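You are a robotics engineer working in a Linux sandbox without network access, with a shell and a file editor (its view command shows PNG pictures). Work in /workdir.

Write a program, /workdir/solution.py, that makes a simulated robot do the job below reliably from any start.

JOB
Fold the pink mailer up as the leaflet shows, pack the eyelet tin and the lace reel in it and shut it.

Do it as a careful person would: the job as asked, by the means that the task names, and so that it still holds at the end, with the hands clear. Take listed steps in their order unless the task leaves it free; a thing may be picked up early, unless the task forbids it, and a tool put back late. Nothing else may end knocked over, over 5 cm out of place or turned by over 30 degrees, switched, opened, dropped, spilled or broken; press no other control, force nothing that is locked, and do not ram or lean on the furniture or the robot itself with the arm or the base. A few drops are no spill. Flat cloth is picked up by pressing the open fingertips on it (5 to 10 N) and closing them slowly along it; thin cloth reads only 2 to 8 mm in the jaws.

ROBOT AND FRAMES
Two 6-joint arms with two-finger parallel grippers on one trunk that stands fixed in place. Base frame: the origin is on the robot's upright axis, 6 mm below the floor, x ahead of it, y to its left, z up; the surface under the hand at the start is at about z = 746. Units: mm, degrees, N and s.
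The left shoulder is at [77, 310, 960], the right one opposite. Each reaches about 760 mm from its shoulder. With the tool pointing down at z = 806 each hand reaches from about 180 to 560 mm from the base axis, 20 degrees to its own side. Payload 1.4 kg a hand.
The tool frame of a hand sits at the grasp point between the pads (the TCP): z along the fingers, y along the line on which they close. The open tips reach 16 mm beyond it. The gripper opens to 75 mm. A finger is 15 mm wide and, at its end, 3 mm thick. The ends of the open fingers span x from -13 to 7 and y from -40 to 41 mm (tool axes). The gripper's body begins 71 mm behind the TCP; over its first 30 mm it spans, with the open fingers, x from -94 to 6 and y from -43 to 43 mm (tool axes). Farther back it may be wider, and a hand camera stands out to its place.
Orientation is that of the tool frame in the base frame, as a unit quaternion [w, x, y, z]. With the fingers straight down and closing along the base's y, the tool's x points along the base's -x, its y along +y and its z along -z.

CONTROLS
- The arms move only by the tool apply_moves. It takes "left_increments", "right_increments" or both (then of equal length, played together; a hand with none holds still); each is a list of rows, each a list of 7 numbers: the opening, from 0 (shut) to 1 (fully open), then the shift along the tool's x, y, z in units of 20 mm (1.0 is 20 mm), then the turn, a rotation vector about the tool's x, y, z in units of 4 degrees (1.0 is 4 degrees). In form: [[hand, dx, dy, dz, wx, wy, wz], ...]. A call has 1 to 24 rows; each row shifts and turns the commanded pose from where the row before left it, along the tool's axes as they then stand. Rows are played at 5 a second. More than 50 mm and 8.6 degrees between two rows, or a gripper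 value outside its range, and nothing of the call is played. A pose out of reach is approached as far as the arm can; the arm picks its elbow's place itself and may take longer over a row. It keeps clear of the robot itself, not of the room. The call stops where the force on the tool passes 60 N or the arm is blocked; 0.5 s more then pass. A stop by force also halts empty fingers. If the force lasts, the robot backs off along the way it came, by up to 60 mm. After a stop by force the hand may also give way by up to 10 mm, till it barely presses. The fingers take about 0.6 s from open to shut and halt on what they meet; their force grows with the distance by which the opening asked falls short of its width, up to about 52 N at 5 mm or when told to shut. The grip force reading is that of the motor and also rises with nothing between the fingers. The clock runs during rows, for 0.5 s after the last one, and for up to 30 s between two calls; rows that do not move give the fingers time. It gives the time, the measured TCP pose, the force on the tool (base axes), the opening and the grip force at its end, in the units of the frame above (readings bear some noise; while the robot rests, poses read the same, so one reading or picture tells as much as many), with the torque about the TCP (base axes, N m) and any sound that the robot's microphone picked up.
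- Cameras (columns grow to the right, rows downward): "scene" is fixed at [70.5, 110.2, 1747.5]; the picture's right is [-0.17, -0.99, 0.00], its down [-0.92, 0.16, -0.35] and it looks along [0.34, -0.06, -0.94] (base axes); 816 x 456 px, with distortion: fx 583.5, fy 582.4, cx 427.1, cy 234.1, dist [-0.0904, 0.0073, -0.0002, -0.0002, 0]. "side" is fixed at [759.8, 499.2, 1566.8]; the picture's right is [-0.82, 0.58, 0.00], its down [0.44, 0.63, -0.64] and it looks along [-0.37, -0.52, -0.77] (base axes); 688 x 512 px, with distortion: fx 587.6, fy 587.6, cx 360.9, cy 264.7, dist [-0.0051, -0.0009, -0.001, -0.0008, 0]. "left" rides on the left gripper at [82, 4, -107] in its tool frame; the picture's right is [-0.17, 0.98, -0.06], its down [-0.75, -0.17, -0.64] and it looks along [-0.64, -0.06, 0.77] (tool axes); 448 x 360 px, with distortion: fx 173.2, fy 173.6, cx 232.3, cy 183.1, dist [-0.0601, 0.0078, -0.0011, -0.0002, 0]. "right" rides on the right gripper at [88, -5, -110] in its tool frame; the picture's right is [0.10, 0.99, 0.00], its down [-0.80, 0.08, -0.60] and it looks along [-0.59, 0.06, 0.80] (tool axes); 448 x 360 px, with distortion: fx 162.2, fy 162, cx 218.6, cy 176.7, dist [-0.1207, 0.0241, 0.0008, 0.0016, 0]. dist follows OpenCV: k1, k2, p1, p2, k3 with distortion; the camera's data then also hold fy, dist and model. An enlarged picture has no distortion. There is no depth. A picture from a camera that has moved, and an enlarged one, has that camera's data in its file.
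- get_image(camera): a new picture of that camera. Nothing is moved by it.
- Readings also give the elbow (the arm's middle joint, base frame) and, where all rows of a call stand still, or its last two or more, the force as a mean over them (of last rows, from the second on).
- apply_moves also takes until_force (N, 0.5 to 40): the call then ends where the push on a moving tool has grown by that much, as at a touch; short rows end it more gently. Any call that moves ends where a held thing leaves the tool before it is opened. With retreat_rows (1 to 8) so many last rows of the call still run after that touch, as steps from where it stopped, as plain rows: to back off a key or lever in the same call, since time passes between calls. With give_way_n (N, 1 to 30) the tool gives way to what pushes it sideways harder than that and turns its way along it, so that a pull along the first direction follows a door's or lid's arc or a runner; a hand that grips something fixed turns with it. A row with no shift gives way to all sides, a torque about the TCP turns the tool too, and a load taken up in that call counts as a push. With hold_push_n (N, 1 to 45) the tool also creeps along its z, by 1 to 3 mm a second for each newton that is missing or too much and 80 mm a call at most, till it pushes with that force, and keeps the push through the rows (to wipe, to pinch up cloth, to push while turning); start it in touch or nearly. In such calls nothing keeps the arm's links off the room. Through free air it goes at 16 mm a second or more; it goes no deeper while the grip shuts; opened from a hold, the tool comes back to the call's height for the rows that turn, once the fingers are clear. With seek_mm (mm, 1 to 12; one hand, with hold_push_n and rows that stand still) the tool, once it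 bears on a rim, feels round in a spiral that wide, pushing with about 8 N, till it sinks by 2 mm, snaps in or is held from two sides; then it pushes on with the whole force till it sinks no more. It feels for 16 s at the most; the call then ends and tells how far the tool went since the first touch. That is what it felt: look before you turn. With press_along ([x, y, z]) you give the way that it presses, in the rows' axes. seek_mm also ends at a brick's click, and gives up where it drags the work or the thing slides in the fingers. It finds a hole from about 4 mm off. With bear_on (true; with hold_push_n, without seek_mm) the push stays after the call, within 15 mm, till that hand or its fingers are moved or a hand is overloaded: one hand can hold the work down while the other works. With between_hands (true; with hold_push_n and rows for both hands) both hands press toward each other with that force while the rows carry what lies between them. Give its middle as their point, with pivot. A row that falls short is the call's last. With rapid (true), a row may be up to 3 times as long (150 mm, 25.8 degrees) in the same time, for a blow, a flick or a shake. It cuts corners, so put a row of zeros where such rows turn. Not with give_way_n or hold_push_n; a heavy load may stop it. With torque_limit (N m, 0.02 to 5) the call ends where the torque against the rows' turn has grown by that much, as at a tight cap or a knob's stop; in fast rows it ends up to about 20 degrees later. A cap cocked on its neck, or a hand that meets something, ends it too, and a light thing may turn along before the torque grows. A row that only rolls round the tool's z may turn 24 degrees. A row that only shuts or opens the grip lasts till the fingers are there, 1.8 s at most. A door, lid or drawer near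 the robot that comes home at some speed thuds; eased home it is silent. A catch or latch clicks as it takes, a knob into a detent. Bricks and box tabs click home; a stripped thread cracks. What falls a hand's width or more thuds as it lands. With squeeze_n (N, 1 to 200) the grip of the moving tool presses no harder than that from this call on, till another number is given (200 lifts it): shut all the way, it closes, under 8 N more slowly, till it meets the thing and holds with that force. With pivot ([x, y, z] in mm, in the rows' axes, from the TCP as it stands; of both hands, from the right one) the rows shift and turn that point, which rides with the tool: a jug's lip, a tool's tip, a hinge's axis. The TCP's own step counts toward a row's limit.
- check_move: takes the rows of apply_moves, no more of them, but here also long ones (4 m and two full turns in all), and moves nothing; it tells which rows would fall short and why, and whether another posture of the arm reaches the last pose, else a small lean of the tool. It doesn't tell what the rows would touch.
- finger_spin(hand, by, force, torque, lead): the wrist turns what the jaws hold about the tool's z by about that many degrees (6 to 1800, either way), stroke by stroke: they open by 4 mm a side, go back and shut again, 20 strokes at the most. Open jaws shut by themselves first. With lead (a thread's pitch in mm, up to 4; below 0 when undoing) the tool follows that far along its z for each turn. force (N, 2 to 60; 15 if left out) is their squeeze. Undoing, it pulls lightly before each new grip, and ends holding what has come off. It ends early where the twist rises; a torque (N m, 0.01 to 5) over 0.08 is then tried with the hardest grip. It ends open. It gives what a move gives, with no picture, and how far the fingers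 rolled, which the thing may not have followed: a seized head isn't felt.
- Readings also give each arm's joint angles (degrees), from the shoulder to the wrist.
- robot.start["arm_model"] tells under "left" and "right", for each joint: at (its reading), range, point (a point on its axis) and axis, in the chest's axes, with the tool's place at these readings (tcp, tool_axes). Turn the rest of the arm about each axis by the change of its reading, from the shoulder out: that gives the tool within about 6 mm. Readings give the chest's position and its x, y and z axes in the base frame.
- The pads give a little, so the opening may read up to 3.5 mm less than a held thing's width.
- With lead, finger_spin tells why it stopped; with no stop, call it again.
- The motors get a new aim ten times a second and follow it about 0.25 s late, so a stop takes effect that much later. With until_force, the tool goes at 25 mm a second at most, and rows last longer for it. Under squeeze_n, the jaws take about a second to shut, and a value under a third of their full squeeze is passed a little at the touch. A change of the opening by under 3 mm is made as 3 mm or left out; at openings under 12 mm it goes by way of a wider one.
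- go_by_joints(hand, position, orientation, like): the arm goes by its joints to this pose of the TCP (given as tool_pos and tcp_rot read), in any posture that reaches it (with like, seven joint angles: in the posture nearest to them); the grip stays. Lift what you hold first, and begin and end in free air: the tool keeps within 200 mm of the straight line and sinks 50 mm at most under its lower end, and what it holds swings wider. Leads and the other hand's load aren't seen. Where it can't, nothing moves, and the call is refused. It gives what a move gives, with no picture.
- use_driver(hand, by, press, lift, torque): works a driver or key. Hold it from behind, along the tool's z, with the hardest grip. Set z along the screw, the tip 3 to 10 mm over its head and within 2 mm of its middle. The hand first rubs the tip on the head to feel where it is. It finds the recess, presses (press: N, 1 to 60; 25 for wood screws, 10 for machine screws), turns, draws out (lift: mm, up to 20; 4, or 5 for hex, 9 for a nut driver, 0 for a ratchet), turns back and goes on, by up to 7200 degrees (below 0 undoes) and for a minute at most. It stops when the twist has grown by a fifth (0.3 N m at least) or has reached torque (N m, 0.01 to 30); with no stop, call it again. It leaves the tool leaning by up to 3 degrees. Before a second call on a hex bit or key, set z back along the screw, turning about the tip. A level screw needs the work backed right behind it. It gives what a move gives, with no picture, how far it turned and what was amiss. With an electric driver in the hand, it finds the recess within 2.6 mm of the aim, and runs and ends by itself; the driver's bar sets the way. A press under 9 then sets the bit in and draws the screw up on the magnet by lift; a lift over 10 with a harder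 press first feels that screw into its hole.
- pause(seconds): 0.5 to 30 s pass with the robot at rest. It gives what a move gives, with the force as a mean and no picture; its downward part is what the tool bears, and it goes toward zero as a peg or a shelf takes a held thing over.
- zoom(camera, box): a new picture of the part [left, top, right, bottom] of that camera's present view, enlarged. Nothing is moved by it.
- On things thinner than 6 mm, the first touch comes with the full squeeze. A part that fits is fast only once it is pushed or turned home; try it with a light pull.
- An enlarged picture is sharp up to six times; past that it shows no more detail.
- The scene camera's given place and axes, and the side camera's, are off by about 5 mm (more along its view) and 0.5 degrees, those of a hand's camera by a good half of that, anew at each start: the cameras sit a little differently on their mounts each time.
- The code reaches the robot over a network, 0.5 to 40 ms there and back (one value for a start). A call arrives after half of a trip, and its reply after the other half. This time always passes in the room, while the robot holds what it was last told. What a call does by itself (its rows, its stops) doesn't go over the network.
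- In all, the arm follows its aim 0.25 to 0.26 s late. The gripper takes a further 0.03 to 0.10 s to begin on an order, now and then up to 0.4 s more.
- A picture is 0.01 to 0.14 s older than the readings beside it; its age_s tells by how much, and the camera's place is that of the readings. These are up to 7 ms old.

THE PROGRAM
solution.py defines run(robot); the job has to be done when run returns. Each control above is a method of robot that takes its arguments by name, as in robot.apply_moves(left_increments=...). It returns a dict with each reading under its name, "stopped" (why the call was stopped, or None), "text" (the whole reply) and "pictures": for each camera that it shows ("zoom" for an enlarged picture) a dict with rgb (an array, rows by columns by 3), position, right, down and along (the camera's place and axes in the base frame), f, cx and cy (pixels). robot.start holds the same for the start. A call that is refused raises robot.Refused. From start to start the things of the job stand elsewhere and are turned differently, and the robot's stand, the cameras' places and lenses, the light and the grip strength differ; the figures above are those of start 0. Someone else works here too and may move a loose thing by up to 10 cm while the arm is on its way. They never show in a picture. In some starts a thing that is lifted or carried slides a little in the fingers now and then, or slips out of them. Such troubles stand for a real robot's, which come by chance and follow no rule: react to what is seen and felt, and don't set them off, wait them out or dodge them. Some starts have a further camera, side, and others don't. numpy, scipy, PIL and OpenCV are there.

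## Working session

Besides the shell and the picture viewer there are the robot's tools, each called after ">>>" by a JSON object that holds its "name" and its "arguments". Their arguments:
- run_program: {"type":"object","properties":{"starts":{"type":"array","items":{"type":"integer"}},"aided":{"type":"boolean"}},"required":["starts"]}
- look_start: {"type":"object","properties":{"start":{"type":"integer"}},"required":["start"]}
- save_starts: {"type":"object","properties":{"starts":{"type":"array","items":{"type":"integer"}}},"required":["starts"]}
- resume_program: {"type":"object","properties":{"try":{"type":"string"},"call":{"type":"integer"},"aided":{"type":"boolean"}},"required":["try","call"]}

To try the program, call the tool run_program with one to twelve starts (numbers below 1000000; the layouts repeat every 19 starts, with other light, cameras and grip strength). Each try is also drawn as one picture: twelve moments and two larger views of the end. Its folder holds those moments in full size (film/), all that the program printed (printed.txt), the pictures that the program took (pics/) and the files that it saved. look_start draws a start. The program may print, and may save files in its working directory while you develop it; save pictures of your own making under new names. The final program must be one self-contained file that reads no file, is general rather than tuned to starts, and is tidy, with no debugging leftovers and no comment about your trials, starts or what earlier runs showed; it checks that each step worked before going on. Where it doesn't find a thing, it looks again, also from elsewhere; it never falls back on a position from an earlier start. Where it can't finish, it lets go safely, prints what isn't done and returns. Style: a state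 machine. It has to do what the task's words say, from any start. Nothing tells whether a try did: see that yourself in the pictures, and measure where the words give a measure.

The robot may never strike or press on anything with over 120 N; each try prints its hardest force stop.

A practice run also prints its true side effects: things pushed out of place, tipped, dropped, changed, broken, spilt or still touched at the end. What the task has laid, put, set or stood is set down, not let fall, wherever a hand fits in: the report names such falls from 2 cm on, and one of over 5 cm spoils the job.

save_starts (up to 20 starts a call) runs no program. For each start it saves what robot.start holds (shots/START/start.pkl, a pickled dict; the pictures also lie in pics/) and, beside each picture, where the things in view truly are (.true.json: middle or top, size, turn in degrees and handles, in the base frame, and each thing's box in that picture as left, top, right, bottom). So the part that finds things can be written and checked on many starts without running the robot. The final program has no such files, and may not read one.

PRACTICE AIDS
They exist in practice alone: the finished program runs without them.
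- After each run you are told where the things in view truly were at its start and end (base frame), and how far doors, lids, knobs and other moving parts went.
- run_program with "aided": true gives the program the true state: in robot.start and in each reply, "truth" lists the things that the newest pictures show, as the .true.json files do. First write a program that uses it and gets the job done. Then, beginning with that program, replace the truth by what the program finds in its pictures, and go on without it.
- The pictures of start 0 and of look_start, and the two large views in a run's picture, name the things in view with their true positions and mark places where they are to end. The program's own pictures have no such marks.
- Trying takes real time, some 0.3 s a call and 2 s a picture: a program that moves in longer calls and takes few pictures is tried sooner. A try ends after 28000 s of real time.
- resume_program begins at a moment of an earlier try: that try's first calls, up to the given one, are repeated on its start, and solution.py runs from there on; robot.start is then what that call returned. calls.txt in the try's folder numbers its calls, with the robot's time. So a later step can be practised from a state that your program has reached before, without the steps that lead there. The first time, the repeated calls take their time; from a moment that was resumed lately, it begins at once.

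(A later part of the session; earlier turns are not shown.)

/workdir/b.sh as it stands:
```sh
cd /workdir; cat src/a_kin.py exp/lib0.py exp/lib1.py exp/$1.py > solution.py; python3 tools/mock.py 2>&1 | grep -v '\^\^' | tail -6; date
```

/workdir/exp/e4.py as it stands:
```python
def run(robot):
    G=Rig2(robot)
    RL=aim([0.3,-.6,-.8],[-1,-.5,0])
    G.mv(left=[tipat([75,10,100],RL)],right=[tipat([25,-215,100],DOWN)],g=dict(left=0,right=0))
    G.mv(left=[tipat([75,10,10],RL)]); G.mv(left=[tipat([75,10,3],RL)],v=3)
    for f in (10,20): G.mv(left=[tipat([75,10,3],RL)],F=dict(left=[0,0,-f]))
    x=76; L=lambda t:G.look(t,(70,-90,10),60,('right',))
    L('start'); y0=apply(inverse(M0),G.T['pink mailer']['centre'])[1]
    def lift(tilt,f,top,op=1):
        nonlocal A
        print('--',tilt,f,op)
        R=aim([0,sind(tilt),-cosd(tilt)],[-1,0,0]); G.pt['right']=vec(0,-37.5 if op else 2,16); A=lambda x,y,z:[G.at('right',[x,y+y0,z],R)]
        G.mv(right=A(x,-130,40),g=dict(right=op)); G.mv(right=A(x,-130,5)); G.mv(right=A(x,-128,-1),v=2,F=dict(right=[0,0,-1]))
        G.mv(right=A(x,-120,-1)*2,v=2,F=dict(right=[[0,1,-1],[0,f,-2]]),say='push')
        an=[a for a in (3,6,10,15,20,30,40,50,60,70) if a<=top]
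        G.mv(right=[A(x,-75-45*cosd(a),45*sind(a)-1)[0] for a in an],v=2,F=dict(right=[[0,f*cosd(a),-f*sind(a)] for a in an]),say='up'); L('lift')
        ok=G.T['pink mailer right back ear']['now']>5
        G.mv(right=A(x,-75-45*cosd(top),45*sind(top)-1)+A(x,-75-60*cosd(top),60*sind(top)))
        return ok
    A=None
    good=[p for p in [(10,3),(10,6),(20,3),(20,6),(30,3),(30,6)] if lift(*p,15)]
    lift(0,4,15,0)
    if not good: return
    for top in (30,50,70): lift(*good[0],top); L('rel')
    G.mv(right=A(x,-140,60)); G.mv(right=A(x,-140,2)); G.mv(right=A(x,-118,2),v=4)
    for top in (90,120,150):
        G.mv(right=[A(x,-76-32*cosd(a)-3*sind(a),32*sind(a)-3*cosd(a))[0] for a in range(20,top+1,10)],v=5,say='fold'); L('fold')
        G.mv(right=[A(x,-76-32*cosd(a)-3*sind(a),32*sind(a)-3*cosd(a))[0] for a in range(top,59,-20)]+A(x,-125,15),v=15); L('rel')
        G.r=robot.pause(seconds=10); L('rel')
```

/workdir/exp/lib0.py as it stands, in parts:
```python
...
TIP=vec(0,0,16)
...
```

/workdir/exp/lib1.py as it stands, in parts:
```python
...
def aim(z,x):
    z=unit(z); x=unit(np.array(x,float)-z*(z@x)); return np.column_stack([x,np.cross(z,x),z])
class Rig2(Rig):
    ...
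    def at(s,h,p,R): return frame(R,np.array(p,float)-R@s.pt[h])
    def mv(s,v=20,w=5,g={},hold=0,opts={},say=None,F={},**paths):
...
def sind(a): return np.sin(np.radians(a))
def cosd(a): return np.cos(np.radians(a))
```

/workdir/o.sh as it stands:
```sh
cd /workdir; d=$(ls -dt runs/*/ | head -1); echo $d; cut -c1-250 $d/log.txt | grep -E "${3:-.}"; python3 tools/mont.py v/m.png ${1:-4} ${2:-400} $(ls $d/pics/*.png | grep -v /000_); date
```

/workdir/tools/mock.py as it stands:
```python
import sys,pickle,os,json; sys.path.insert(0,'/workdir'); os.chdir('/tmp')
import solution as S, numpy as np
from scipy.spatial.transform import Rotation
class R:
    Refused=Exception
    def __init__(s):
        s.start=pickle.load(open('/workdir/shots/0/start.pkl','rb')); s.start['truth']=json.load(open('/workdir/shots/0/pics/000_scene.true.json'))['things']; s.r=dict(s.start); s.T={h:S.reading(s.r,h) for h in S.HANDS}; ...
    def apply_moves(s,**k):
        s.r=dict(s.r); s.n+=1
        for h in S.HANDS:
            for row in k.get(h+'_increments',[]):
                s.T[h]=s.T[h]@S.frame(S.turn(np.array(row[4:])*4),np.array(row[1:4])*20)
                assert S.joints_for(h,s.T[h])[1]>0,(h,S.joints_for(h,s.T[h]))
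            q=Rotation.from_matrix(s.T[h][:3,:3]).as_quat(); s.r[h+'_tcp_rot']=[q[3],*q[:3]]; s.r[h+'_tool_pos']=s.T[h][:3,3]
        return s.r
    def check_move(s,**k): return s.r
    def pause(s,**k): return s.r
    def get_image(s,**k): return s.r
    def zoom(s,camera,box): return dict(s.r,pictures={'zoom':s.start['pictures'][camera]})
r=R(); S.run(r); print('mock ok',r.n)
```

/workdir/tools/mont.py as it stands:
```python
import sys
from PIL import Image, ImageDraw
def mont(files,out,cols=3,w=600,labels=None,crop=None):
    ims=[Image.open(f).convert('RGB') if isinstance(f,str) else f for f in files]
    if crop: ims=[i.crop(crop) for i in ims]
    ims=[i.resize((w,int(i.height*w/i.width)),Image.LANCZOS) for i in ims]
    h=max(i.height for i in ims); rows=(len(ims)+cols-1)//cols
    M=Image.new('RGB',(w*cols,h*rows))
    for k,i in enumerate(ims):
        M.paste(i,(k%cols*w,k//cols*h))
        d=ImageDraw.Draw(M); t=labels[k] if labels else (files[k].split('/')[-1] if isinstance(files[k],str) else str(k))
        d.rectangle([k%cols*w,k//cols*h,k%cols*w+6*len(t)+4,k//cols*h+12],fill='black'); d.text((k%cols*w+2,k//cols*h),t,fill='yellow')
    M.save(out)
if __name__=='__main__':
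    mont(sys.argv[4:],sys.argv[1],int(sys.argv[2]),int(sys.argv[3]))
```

>>> {"name": "run_program", "arguments": {"starts": [0], "aided": true}}

```text
start 0: the program ran to its end; ended at 160 s after 103 calls; force stops 0; side effects: mailer back is still touched; picture: runs/011_start0/film.png
truly, at the start (base frame, mm): pink mailer middle [334.0, -16.0, 748.0], turned -101.0 degrees; eyelet tin middle [511.0, 215.0, 754.0], turned -42.0 degrees; pink mailer inside top [338.0, -17.0, 749.0], turned -101.0 degrees; lace reel middle [435.0, -224.0, 755.0], turned 5.0 degrees; spacer strip middle [227.0, 436.0, 759.0], turned 12.0 degrees; board rest middle [239.0, 494.0, 752.0], turned -6.0 degrees; spacer strip middle [240.0, 534.0, 759.0], turned -12.0 degrees; spacer strip middle [237.0, 389.0, 759.0], turned 12.0 degrees; pink mailer right inner wall middle [301.0, -189.0, 748.0], turned to -0.0 degrees (shut 90.0, open 0.0); pink mailer right wall top middle [307.0, -157.0, 748.0], turned to -0.0 degrees (shut 90.0, open 0.0); spacer strip middle [178.0, 485.0, 755.0], turned -26.0 degrees; pink mailer right back ear middle [393.0, -126.0, 748.0], turned to 0.0 degrees (shut 90.0, open 0.0); pink mailer right outer wall middle [314.0, -124.0, 748.0], turned to -0.0 degrees (shut 90.0, open 0.0); book back board middle [359.0, 513.0, 769.0], turned -78.0 degrees; spacer strip middle [197.0, 577.0, 756.0], turned 12.0 degrees; pink mailer right lid wing middle [472.0, -134.0, 748.0], turned to 0.0 degrees (shut 90.0, open 0.0)
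truly, at the end (base frame, mm): pink mailer middle [336.0, -17.0, 748.0], turned -101.0 degrees; eyelet tin middle [511.0, 215.0, 754.0], turned -42.0 degrees; pink mailer inside top [340.0, -18.0, 749.0], turned -101.0 degrees; lace reel middle [435.0, -224.0, 755.0], turned 5.0 degrees; pink mailer back wall middle [414.0, -32.0, 748.0], turned to -0.0 degrees (shut 90.0, open 0.0); pink mailer right back ear middle [394.0, -126.0, 748.0], turned to 0.1 degrees (shut 90.0, open 0.0); pink mailer left back ear middle [430.0, 63.0, 748.0], turned to 0.1 degrees (shut 90.0, open 0.0); pink mailer right outer wall middle [315.0, -124.0, 748.0], turned to 0.0 degrees (shut 90.0, open 0.0); pink mailer right lid wing middle [473.0, -134.0, 748.0], turned to 0.0 degrees (shut 90.0, open 0.0); pink mailer lid middle [490.0, -47.0, 748.0], turned to 0.0 degrees (shut 90.0, open 0.0); pink mailer right wall top middle [309.0, -157.0, 748.0], turned to -0.0 degrees (shut 90.0, open 0.0); pink mailer left outer wall middle [356.0, 90.0, 748.0], turned to 0.0 degrees (shut 90.0, open 0.0); pink mailer left lid wing middle [507.0, 41.0, 748.0], turned to 0.0 degrees (shut 90.0, open 0.0); pink mailer right inner wall middle [303.0, -190.0, 748.0], turned to -0.0 degrees (shut 90.0, open 0.0); pink mailer left wall top middle [363.0, 123.0, 748.0], turned to -0.0 degrees (shut 90.0, open 0.0); pink mailer front wall middle [258.0, -2.0, 748.0], turned to -0.0 degrees (shut 90.0, open 0.0)
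truly, parts that move: pink mailer right inner wall turns from 90 (shut) to 0 (open) degrees: -0 at the start, -0 to -0 on the way, -0 at the end; pink mailer right wall top turns from 90 (shut) to 0 (open) degrees: -0 at the start, -0 to -0 on the way, -0 at the end; pink mailer right back ear turns from 90 (shut) to 0 (open) degrees: 0 at the start, 0 to 10 on the way, 0.1 at the end; pink mailer right outer wall turns from 90 (shut) to 0 (open) degrees: -0 at the start, -0 to -0 on the way, 0 at the end; pink mailer right lid wing turns from 90 (shut) to 0 (open) degrees: 0 at the start, 0 to 0 on the way, 0 at the end; pink mailer left back ear turns from 90 (shut) to 0 (open) degrees: 0 at the start, 0 to 0.1 on the way, 0.1 at the end; pink mailer back wall turns from 90 (shut) to 0 (open) degrees: -0 at the start, -0 to -0 on the way, -0 at the end; pink mailer left outer wall turns from 90 (shut) to 0 (open) degrees: -0 at the start, -0 to -0 on the way, 0 at the end
```

```bash
sh /workdir/o.sh 5 330
```

```text
runs/011_start0/
== start 11.0 [ 1.2 -0.8  0. ] 0.0 0 {} 
-- 10 3 1
push r goal [  76.  -120.8   -1. ] tip [  76.6 -119.8   -1.1] F [-3.5 -6.1  2.1] w 74.9
up r goal [  76.  -119.3   10.6] tip [  76.6 -119.2    6.9] F [-0. -3. -3.] w 74.9
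== lift 19.0 [ 1.2 -0.8  0. ] 0.0 0 {'rbe': 10} 
-- 10 6 1
push r goal [  76.  -120.8   -1. ] tip [  75.4 -118.8   -1. ] F [-4.  -8.1  4.8] w 74.9
up r goal [  76.  -119.3   10.6] tip [  76.  -118.5    6.1] F [-1.4 -6.8 -2.3] w 74.9
== lift 26.9 [ 1.2 -0.8  0. ] 0.0 0 {'rbe': 9} 
-- 20 3 1
push r goal [  76.  -120.8   -1. ] tip [  75.1 -120.2   -0.7] F [-3.7 -3.9  3.9] w 74.9
up r goal [  76.  -119.3   10.6] tip [  75.6 -119.6    5.8] F [-0.8 -1.1 -3.1] w 74.9
== lift 34.9 [ 1.2 -0.8  0. ] 0.0 0 {'rbe': 7} 
-- 20 6 1
push r goal [  76.  -120.8   -1. ] tip [  74.8 -118.6   -0.5] F [-2.7 -7.3  3.7] w 74.9
up r goal [  76.  -119.3   10.6] tip [  74.9 -118.3    6.3] F [-1.6 -4.2 -2.6] w 74.9
== lift 42.9 [ 1.2 -0.8  0. ] 0.0 0 {'rbe': 8} 
-- 30 3 1
push r goal [  76.  -120.8   -1. ] tip [  77.  -119.4   -0.1] F [-3.9 -4.1  2.8] w 74.9
up r goal [  76.  -119.3   10.6] tip [  80.6 -110.6   11.9] F [-0.9 -0.6 -1.6] w 74.9
== lift 50.8 [ 1.2 -0.8  0. ] 0.0 0 {'rbe': 1} 
-- 30 6 1
push r goal [  76.  -120.8   -1. ] tip [  76.2 -118.6    0.1] F [-4.  -7.6  2.5] w 74.9
up r goal [  76.  -119.3   10.6] tip [  76.  -118.4    7.2] F [-1.4 -5.4 -2.4] w 74.9
== lift 58.8 [ 2.2 -0.6  0. ] 0.0 0 {'rbe': 10} 
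-- 0 4 0
push r goal [  76.  -120.8   -1. ] tip [  75.5 -119.7   -1.4] F [-4.6 -6.   1.1] w 0.0
up r goal [  76.  -119.3   10.6] tip [  75.5 -118.5    6.7] F [ 2.5 -1.9 -2.7] w 0.0
== lift 67.5 [ 2.2 -0.6  0. ] 0.0 0 {'rbe': 10} 
-- 10 3 1
push r goal [  76.  -120.8   -1. ] tip [  75.2 -119.3   -0.9] F [-3.  -5.   1.8] w 74.9
up r goal [  76.  -114.8   21.5] tip [  77.2 -105.    19.6] F [-1.4 -1.4  0.3] w 74.6
== lift 76.9 [ 2.2 -0.6  0. ] 0.0 0 {} 
== rel 77.9 [ 2.2 -0.6  0. ] 0.0 0 {} 
-- 10 3 1
push r goal [  76.  -120.8   -1. ] tip [  74.7 -119.2   -1.1] F [-3.5 -5.9  2.3] w 74.9
up r goal [  76.  -104.7   33.5] tip [ 77.1 -96.8  27.8] F [ 1.1 -0.3 -1.2] w 74.6
== lift 87.5 [ 2.2 -0.6  0. ] 0.0 0 {} 
== rel 88.5 [ 2.2 -0.6  0. ] 0.0 0 {} 
-- 10 3 1
push r goal [  76.  -120.8   -1. ] tip [  74.4 -119.7   -1.1] F [-3.7 -4.7  1.6] w 74.9
up r goal [ 76.  -91.2  41.3] tip [ 74.9 -88.1  36.5] F [-3.6 -2.6  0.9] w 74.6
== lift 100.3 [ 2.2 -0.6  0. ] 0.0 0 {} 
== rel 101.3 [ 2.2 -0.6  0. ] 0.0 0 {} 
fold r goal [ 76.  -79.8  32. ] tip [ 75.  -79.2  32.1] F [-4.8 -5.3  0.1] w 74.6
== fold 109.3 [ 2.2 -0.6  0. ] 0.0 0 {} 
== rel 110.9 [ 2.2 -0.6  0. ] 0.0 0 {} 
== rel 121.5 [ 2.2 -0.6  0. ] 0.0 0 {} 
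fold r goal [ 76.  -63.4  29.2] tip [ 74.1 -62.7  28.6] F [-2.5 -3.3  1.2] w 74.6
== fold 126.9 [ 2.2 -0.6  0. ] 0.0 0 {} 
== rel 129.0 [ 2.2 -0.6  0. ] 0.0 0 {} 
== rel 139.6 [ 2.2 -0.6  0. ] 0.0 0 {} 
fold r goal [ 76.  -50.6  18.6] tip [ 77.  -52.4  20.2] F [-4.  -4.4  1.2] w 74.6
== fold 146.8 [ 2.2 -0.6  0. ] 0.0 0 {} 
== rel 149.0 [ 2.2 -0.6  0. ] 0.0 0 {} 
== rel 159.6 [ 2.2 -0.6  0. ] 0.0 0 {} 
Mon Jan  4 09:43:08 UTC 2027
```

```bash
cd /workdir && python3 - <<'E'
s=open('exp/e4.py').read()
a=s.index("    good=[p"); b=s.index("    G.mv(right=A(x,-140,60))")
s=s[:a]+"""    for top in (30,45,70): lift(10,8,top); L('rel')
    if G.T['pink mailer right back ear']['now']<5: return
"""+s[b:]
s=s.replace("v=2,F=dict(right=[[0,f*cosd","v=5,F=dict(right=[[0,f*cosd").replace("(3,6,10,15,20,30,40,50,60,70)","range(5,100,5)").replace("f*cosd(a),-f*sind(a)]","f*cosd(a)+1.5*sind(a),1.5*cosd(a)-f*sind(a)]")
open('exp/e4.py','w').write(s)
E
sh b.sh e4
```

```text
mock ok 24
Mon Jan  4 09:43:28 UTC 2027
```

>>> {"name": "run_program", "arguments": {"starts": [0], "aided": true}}

```text
start 0: the program ran to its end; ended at 96 s after 53 calls; force stops 0; side effects: mailer back is still touched; picture: runs/012_start0/film.png
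truly, at the start (base frame, mm): pink mailer middle [334.0, -16.0, 748.0], turned -101.0 degrees; eyelet tin middle [511.0, 215.0, 754.0], turned -42.0 degrees; pink mailer inside top [338.0, -17.0, 749.0], turned -101.0 degrees; lace reel middle [435.0, -224.0, 755.0], turned 5.0 degrees; spacer strip middle [227.0, 436.0, 759.0], turned 12.0 degrees; board rest middle [239.0, 494.0, 752.0], turned -6.0 degrees; spacer strip middle [240.0, 534.0, 759.0], turned -12.0 degrees; spacer strip middle [237.0, 389.0, 759.0], turned 12.0 degrees; pink mailer right inner wall middle [301.0, -189.0, 748.0], turned to -0.0 degrees (shut 90.0, open 0.0); pink mailer right wall top middle [307.0, -157.0, 748.0], turned to -0.0 degrees (shut 90.0, open 0.0); spacer strip middle [178.0, 485.0, 755.0], turned -26.0 degrees; pink mailer right back ear middle [393.0, -126.0, 748.0], turned to 0.0 degrees (shut 90.0, open 0.0); pink mailer right outer wall middle [314.0, -124.0, 748.0], turned to -0.0 degrees (shut 90.0, open 0.0); book back board middle [359.0, 513.0, 769.0], turned -78.0 degrees; spacer strip middle [197.0, 577.0, 756.0], turned 12.0 degrees; pink mailer right lid wing middle [472.0, -134.0, 748.0], turned to 0.0 degrees (shut 90.0, open 0.0)
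truly, at the end (base frame, mm): pink mailer middle [335.0, -17.0, 748.0], turned -101.0 degrees; eyelet tin middle [511.0, 215.0, 754.0], turned -42.0 degrees; pink mailer inside top [339.0, -18.0, 749.0], turned -101.0 degrees; lace reel middle [435.0, -224.0, 755.0], turned 5.0 degrees; pink mailer right back ear middle [397.0, -112.0, 768.0], turned to 70.2 degrees (shut 90.0, open 0.0); pink mailer back wall middle [414.0, -32.0, 748.0], turned to -0.0 degrees (shut 90.0, open 0.0); pink mailer left back ear middle [430.0, 63.0, 748.0], turned to 0.0 degrees (shut 90.0, open 0.0); pink mailer right outer wall middle [315.0, -124.0, 748.0], turned to 0.0 degrees (shut 90.0, open 0.0); pink mailer right lid wing middle [473.0, -134.0, 748.0], turned to 0.0 degrees (shut 90.0, open 0.0); pink mailer lid middle [490.0, -47.0, 748.0], turned to 0.0 degrees (shut 90.0, open 0.0); pink mailer right wall top middle [309.0, -157.0, 748.0], turned to -0.0 degrees (shut 90.0, open 0.0); pink mailer left outer wall middle [356.0, 90.0, 748.0], turned to 0.0 degrees (shut 90.0, open 0.0); pink mailer left lid wing middle [507.0, 41.0, 748.0], turned to 0.0 degrees (shut 90.0, open 0.0); pink mailer right inner wall middle [302.0, -190.0, 748.0], turned to -0.0 degrees (shut 90.0, open 0.0); pink mailer left wall top middle [362.0, 123.0, 748.0], turned to -0.0 degrees (shut 90.0, open 0.0); pink mailer front wall middle [258.0, -2.0, 748.0], turned to -0.0 degrees (shut 90.0, open 0.0)
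truly, parts that move: pink mailer right inner wall turns from 90 (shut) to 0 (open) degrees: -0 at the start, -0 to -0 on the way, -0 at the end; pink mailer right wall top turns from 90 (shut) to 0 (open) degrees: -0 at the start, -0 to -0 on the way, -0 at the end; pink mailer right back ear turns from 90 (shut) to 0 (open) degrees: 0 at the start, 0 to 137.5 on the way, 70.2 at the end; pink mailer right outer wall turns from 90 (shut) to 0 (open) degrees: -0 at the start, -0 to -0 on the way, 0 at the end; pink mailer right lid wing turns from 90 (shut) to 0 (open) degrees: 0 at the start, 0 to 0 on the way, 0 at the end; pink mailer left back ear turns from 90 (shut) to 0 (open) degrees: 0 at the start, 0 to 0 on the way, 0 at the end; pink mailer back wall turns from 90 (shut) to 0 (open) degrees: -0 at the start, -0 to -0 on the way, -0 at the end; pink mailer left outer wall turns from 90 (shut) to 0 (open) degrees: -0 at the start, -0 to -0 on the way, 0 at the end
```

```bash
sh /workdir/o.sh 5 330
```

```text
runs/012_start0/
== start 11.0 [ 1.2 -0.8  0. ] 0.0 0 {} 
-- 10 8 1
push r goal [  76.  -120.8   -1. ] tip [  76.6 -117.7   -0.6] F [ -2.8 -10.    2.6] w 74.9
up r goal [  76.  -114.8   21.5] tip [  76.9 -114.5   17.7] F [ 1.3 -6.2 -1.8] w 74.9
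== lift 18.8 [ 1.2 -0.8  0. ] 0.0 0 {'rbe': 24} 
== rel 20.0 [ 1.2 -0.8  0. ] 0.0 0 {'rbe': 6} 
-- 10 8 1
push r goal [  76.  -120.8   -1. ] tip [  75.5 -117.4   -0.9] F [-4.6 -7.9  3.5] w 74.9
up r goal [  76.  -107.6   30.8] tip [ 79.5 -84.8  28. ] F [-0.8 -2.5  0.3] w 74.9
== lift 27.3 [ 1.2 -0.8  0. ] 0.0 0 {'rbe': 75} 
== rel 28.3 [ 1.2 -0.8  0. ] 0.0 0 {'rbe': 35} 
-- 10 8 1
push r goal [  76.  -120.8   -1. ] tip [ 83.8 -83.6   3.3] F [-3.1 -3.3  2.2] w 74.9
up r goal [ 76.  -91.2  41.3] tip [ 79.6 -80.1  29.1] F [-3.1 -4.3  0.7] w 74.9
== lift 36.5 [ 1.2 -0.8  0. ] 0.0 0 {'rbe': 83} 
== rel 37.5 [ 1.2 -0.8  0. ] 0.0 0 {'rbe': 42} 
fold r goal [ 76.  -79.8  32. ] tip [ 75.6 -84.9  31.5] F [-2.9 -3.9 -0.9] w 74.9
== fold 45.6 [ 1.2 -0.8  0. ] 0.0 0 {'rbe': 77} 
== rel 47.1 [ 1.2 -0.8  0. ] 0.0 0 {'rbe': 42} 
== rel 57.7 [ 1.2 -0.8  0. ] 0.0 0 {'rbe': 42} 
fold r goal [ 76.  -63.4  29.2] tip [ 75.6 -70.7  30.3] F [-4.4 -5.2 -1.2] w 74.9
== fold 63.1 [ 1.2 -0.8  0. ] 0.0 0 {'rbe': 101} 
== rel 65.2 [ 1.2 -0.8  0. ] 0.0 0 {'rbe': 50} 
== rel 75.7 [ 1.2 -0.8  0. ] 0.0 0 {'rbe': 50} 
fold r goal [ 76.  -50.6  18.6] tip [ 76.5 -54.6  20.9] F [-3.4 -3.9  2. ] w 74.9
== fold 82.9 [ 1.2 -0.8  0. ] 0.0 0 {'rbe': 138} 
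== rel 85.1 [ 1.2 -0.8  0. ] 0.0 0 {'rbe': 70} 
== rel 95.7 [ 1.2 -0.8  0. ] 0.0 0 {'rbe': 70} 
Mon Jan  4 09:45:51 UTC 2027
```

```bash
cd /workdir
python3 - <<'E'
s=open('exp/e4.py').read()
a=s.index("    for top in (30,45,70)")
s=s[:a]+"""    lift(10,8,35); L('rel')
    if G.T['pink mailer right back ear']['now']<5: return
    R=aim([0,sind(25),-cosd(25)],[-1,0,0]); G.pt['right']=TIP; A=lambda x,y,z:[G.at('right',[x,y+y0,z],R)]
    G.mv(right=A(x,-140,40),g=dict(right=0)); G.mv(right=A(x,-135,2)); G.mv(right=A(x,-112,2),v=4); L('under')
    for top,f in ((160,2),(180,3),(180,3),(180,15)):
        an=range(20,top+1,10)
        G.mv(right=[A(x,-76-32*cosd(a)-3*sind(a),32*sind(a)-3*cosd(a))[0] for a in an],v=5,say='fold',F=dict(right=[[0,min(f,2.5)*sind(a),(f if a>165 else 2)*cosd(a)] for a in an])); L('fold')
        if f>10: G.r=robot.pause(seconds=10); L('held')
        G.mv(right=[A(x,-76-32*cosd(a)-3*sind(a),32*sind(a)-3*cosd(a))[0] for a in range(top,59,-20)]+A(x,-125,15),v=15); L('rel')
"""
open('exp/e5.py','w').write(s)
E
sh b.sh e5
```

```text
mock ok 12
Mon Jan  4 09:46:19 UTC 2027
```

>>> {"name": "run_program", "arguments": {"starts": [0], "aided": true}}

```text
start 0: the program ran to its end; ended at 78 s after 41 calls; force stops 0; side effects: mailer back is still touched; picture: runs/013_start0/film.png
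truly, at the start (base frame, mm): pink mailer middle [334.0, -16.0, 748.0], turned -101.0 degrees; eyelet tin middle [511.0, 215.0, 754.0], turned -42.0 degrees; pink mailer inside top [338.0, -17.0, 749.0], turned -101.0 degrees; lace reel middle [435.0, -224.0, 755.0], turned 5.0 degrees; spacer strip middle [227.0, 436.0, 759.0], turned 12.0 degrees; board rest middle [239.0, 494.0, 752.0], turned -6.0 degrees; spacer strip middle [240.0, 534.0, 759.0], turned -12.0 degrees; spacer strip middle [237.0, 389.0, 759.0], turned 12.0 degrees; pink mailer right inner wall middle [301.0, -189.0, 748.0], turned to -0.0 degrees (shut 90.0, open 0.0); pink mailer right wall top middle [307.0, -157.0, 748.0], turned to -0.0 degrees (shut 90.0, open 0.0); spacer strip middle [178.0, 485.0, 755.0], turned -26.0 degrees; pink mailer right back ear middle [393.0, -126.0, 748.0], turned to 0.0 degrees (shut 90.0, open 0.0); pink mailer right outer wall middle [314.0, -124.0, 748.0], turned to -0.0 degrees (shut 90.0, open 0.0); book back board middle [359.0, 513.0, 769.0], turned -78.0 degrees; spacer strip middle [197.0, 577.0, 756.0], turned 12.0 degrees; pink mailer right lid wing middle [472.0, -134.0, 748.0], turned to 0.0 degrees (shut 90.0, open 0.0)
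truly, at the end (base frame, mm): pink mailer middle [335.0, -17.0, 748.0], turned -101.0 degrees; eyelet tin middle [511.0, 215.0, 754.0], turned -42.0 degrees; pink mailer inside top [339.0, -18.0, 749.0], turned -101.0 degrees; lace reel middle [435.0, -224.0, 755.0], turned 5.0 degrees; pink mailer back wall middle [414.0, -32.0, 748.0], turned to -0.0 degrees (shut 90.0, open 0.0); pink mailer right back ear middle [399.0, -101.0, 769.0], turned to 103.6 degrees (shut 90.0, open 0.0); pink mailer right wall top middle [308.0, -158.0, 748.0], turned to -0.0 degrees (shut 90.0, open 0.0); pink mailer left back ear middle [430.0, 62.0, 748.0], turned to 0.1 degrees (shut 90.0, open 0.0); pink mailer right outer wall middle [315.0, -124.0, 748.0], turned to 0.0 degrees (shut 90.0, open 0.0); pink mailer right inner wall middle [302.0, -190.0, 748.0], turned to -0.0 degrees (shut 90.0, open 0.0); pink mailer lid middle [490.0, -47.0, 748.0], turned to 0.0 degrees (shut 90.0, open 0.0); pink mailer right lid wing middle [473.0, -135.0, 748.0], turned to 0.1 degrees (shut 90.0, open 0.0); pink mailer left outer wall middle [356.0, 90.0, 748.0], turned to 0.0 degrees (shut 90.0, open 0.0); pink mailer left lid wing middle [507.0, 40.0, 748.0], turned to 0.1 degrees (shut 90.0, open 0.0); pink mailer left wall top middle [362.0, 123.0, 748.0], turned to -0.0 degrees (shut 90.0, open 0.0); pink mailer front wall middle [258.0, -2.0, 748.0], turned to -0.0 degrees (shut 90.0, open 0.0)
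truly, parts that move: pink mailer right inner wall turns from 90 (shut) to 0 (open) degrees: -0 at the start, -0 to -0 on the way, -0 at the end; pink mailer right wall top turns from 90 (shut) to 0 (open) degrees: -0 at the start, -0 to -0 on the way, -0 at the end; pink mailer right back ear turns from 90 (shut) to 0 (open) degrees: 0 at the start, 0 to 172 on the way, 103.6 at the end; pink mailer right outer wall turns from 90 (shut) to 0 (open) degrees: -0 at the start, -0 to -0 on the way, 0 at the end; pink mailer right lid wing turns from 90 (shut) to 0 (open) degrees: 0 at the start, 0 to 0.1 on the way, 0.1 at the end; pink mailer left back ear turns from 90 (shut) to 0 (open) degrees: 0 at the start, 0 to 0.1 on the way, 0.1 at the end; pink mailer back wall turns from 90 (shut) to 0 (open) degrees: -0 at the start, -0 to -0 on the way, -0 at the end; pink mailer left outer wall turns from 90 (shut) to 0 (open) degrees: -0 at the start, -0 to -0 on the way, 0 at the end
```

```bash
sh /workdir/o.sh 5 330
```

```text
runs/013_start0/
== start 11.0 [ 1.2 -0.8  0. ] 0.0 0 {} 
-- 10 8 1
push r goal [  76.  -120.8   -1. ] tip [  76.2 -118.1   -0.9] F [ -4.4 -10.4   3.9] w 74.9
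up r goal [  76.  -112.7   24.8] tip [  76.4 -111.5   23.5] F [-3.5 -9.3  1.5] w 74.9
== lift 19.0 [ 1.2 -0.8  0. ] 0.0 0 {'rbe': 34} 
== rel 20.2 [ 1.2 -0.8  0. ] 0.0 0 {'rbe': 11} 
== under 24.1 [ 1.2 -0.8  0. ] 0.0 0 {'rbe': 7} 
fold r goal [ 76.  -47.7  13.8] tip [ 78.6 -47.6  13.2] F [-1.3 -2.5  3.2] w 0.0
== fold 31.2 [ 1.2 -0.8  0. ] 0.0 0 {'rbe': 157} 
== rel 33.7 [ 1.2 -0.8  0. ] 0.0 0 {'rbe': 81} 
fold r goal [ 76.  -44.8   3. ] tip [ 76.2 -46.3   4.8] F [-1.7 -1.6  6.3] w 0.0
== fold 42.0 [ 1.2 -0.8  0. ] 0.0 0 {'rbe': 172} 
== rel 44.7 [ 1.2 -0.8  0. ] 0.0 0 {'rbe': 92} 
fold r goal [ 76.  -44.8   3. ] tip [ 76.4 -47.1   4.9] F [-2.4 -2.6  5.7] w 0.0
== fold 53.0 [ 1.2 -0.8  0. ] 0.0 0 {'rbe': 172} 
== rel 55.7 [ 1.2 -0.8  0. ] 0.0 0 {'rbe': 97} 
fold r goal [ 76.  -44.8   3. ] tip [ 75.3 -52.2   1.7] F [-3.2 -3.8 18.7] w 0.0
== fold 64.2 [ 1.2 -0.8  0. ] 0.0 0 {'rbe': 172} 
== held 74.8 [ 1.2 -0.8  0. ] 0.0 0 {'rbe': 172} 
== rel 77.6 [ 1.2 -0.8  0. ] 0.0 0 {'rbe': 104} 
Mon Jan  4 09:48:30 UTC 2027
```

View /workdir/v/m.png

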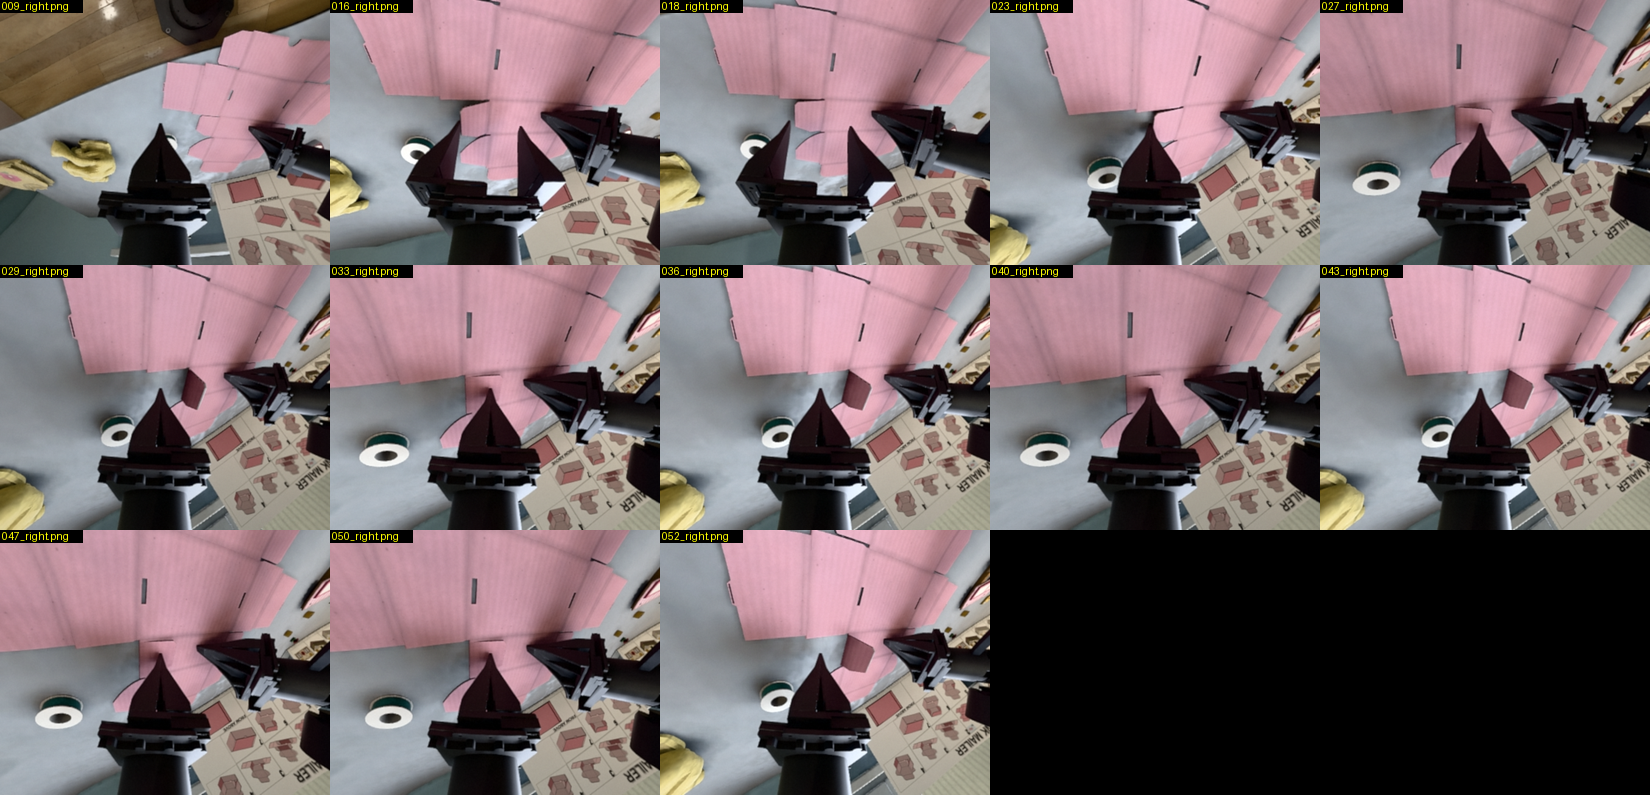

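```bash
cd /workdir && ls . src exp tools runs && cat src/a_kin.py && cat b.sh o.sh
```

```text
.:
b.sh
exp
o.sh
pics
runs
shots
solution.py
src
start0
tools
v

exp:
cal1.py
carve.py
e1.py
e2.py
e3.py
e4.py
e5.py
lib0.py
lib1.py

runs:
002_start0
003_start0
004_start0
004_start17
005_start0
006_start0
007_start0
008_start0
009_start0
010_start0
011_start0
012_start0
013_start0

src:
a_kin.py

tools:
flatfit.py
mock.py
mont.py
t1.py
t2.py
t3.py
t4.py
t5.py
import cv2
import numpy as np
from scipy.optimize import least_squares
from scipy.spatial.transform import Rotation

HANDS = ('left', 'right')
SIGN = {'left': 1, 'right': -1}
OTHER = {'left': 'right', 'right': 'left'}
EX, EY, EZ = np.eye(3)
DOWN = np.diag([-1.0, 1.0, -1.0])


# ---------------------------------------------------------------- geometry

def vec(*values):
    return np.array(values, float)


def unit(v):
    v = np.asarray(v, float)
    return v / (np.linalg.norm(v, axis=-1, keepdims=True) + 1e-12)


def turn(degrees):
    """Rotation matrix of a rotation vector given in degrees."""
    return cv2.Rodrigues(np.radians(np.asarray(degrees, float)))[0]


def turn_of(matrix):
    return np.degrees(Rotation.from_matrix(matrix).as_rotvec())


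def frame(rotation=np.eye(3), origin=(0, 0, 0)):
    pose = np.eye(4)
    pose[:3, :3] = rotation
    pose[:3, 3] = origin
    return pose


def inverse(pose):
    return frame(pose[:3, :3].T, -pose[:3, :3].T @ pose[:3, 3])


def apply(pose, points):
    return np.asarray(points, float) @ pose[:3, :3].T + pose[:3, 3]


def about(point, degrees):
    """The motion that turns by a rotation vector about a point."""
    rotation = turn(degrees)
    return frame(rotation, point - rotation @ point)


# ---------------------------------------------------------------- arm kinematics

WRIST = vec(-44, 0, -166.3)
JOINT_LOW = vec(-148, -88, 2, -88, 2, -118)
JOINT_HIGH = vec(173, 118, 175, 88, 178, 118)
JOINT_HOME = vec(0, 0, 90, 0, 90, 0)


def chain(hand, q):
    """Tool pose, joint places and joint axes at the joint angles q."""
    s = SIGN[hand]
    links = [vec(60, 300 * s, 960), vec(20, 0, 0), vec(0, 0, 264), vec(245, 0, 60), vec(74, 0, 0), vec(0, 0, 0)]
    local_axes = [-s * EZ, EY, EY, EY, s * EZ, -s * EX]
    place, rotation, places, axes = np.zeros(3), np.eye(3), [], []
    for link, axis, angle in zip(links, local_axes, q - JOINT_HOME):
        place = place + rotation @ link
        places.append(place)
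        axes.append(rotation @ axis)
        rotation = rotation @ turn(axis * angle)
    rotation = rotation @ np.column_stack([-EZ, EY, EX])
    return frame(rotation, place - rotation @ WRIST), np.array(places), np.array(axes)


def joints_for(hand, pose):
    """Joint angles for a tool pose, and how many degrees they stay inside their limits."""
    s = SIGN[hand]
    wrist = apply(pose, WRIST) - vec(60, 300 * s, 960)
    heading = np.degrees(np.arctan2(wrist[1], wrist[0]))
    tool = turn(-heading * EZ) @ pose[:3, :3]
    pitch = np.arctan2(-tool[2, 2], tool[0, 2])
    swing = np.degrees(np.arcsin(np.clip(tool[1, 2], -1, 1)))
    rest = turn(-swing * EZ) @ turn(-np.degrees(pitch) * EY) @ tool
    roll = np.degrees(np.arctan2(rest[2, 1], rest[1, 1]))
    out = np.hypot(wrist[0], wrist[1]) - 20 - 74 * np.cos(pitch)
    up = wrist[2] + 74 * np.sin(pitch)
    upper, fore, span = 264.0, np.hypot(245, 60), np.hypot(out, up)
    bend = np.arccos(np.clip((span ** 2 - upper ** 2 - fore ** 2) / (2 * upper * fore), -1, 1))
    shoulder = np.degrees(np.arctan2(out, up) - np.arctan2(fore * np.sin(bend), upper + fore * np.cos(bend)))
    elbow = np.degrees(bend + np.arctan2(60, 245))
    q = vec(-s * heading, shoulder, elbow, np.degrees(pitch) - shoulder - elbow + 90, 90 + s * swing, -s * roll)
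    return q, min(np.min(q - JOINT_LOW), np.min(JOINT_HIGH - q), (upper + fore - 8 - span) / 2)
cd /workdir; cat src/a_kin.py exp/lib0.py exp/lib1.py exp/$1.py > solution.py; python3 tools/mock.py 2>&1 | grep -v '\^\^' | tail -6; date
cd /workdir; d=$(ls -dt runs/*/ | head -1); echo $d; cut -c1-250 $d/log.txt | grep -E "${3:-.}"; python3 tools/mont.py v/m.png ${1:-4} ${2:-400} $(ls $d/pics/*.png | grep -v /000_); date
```

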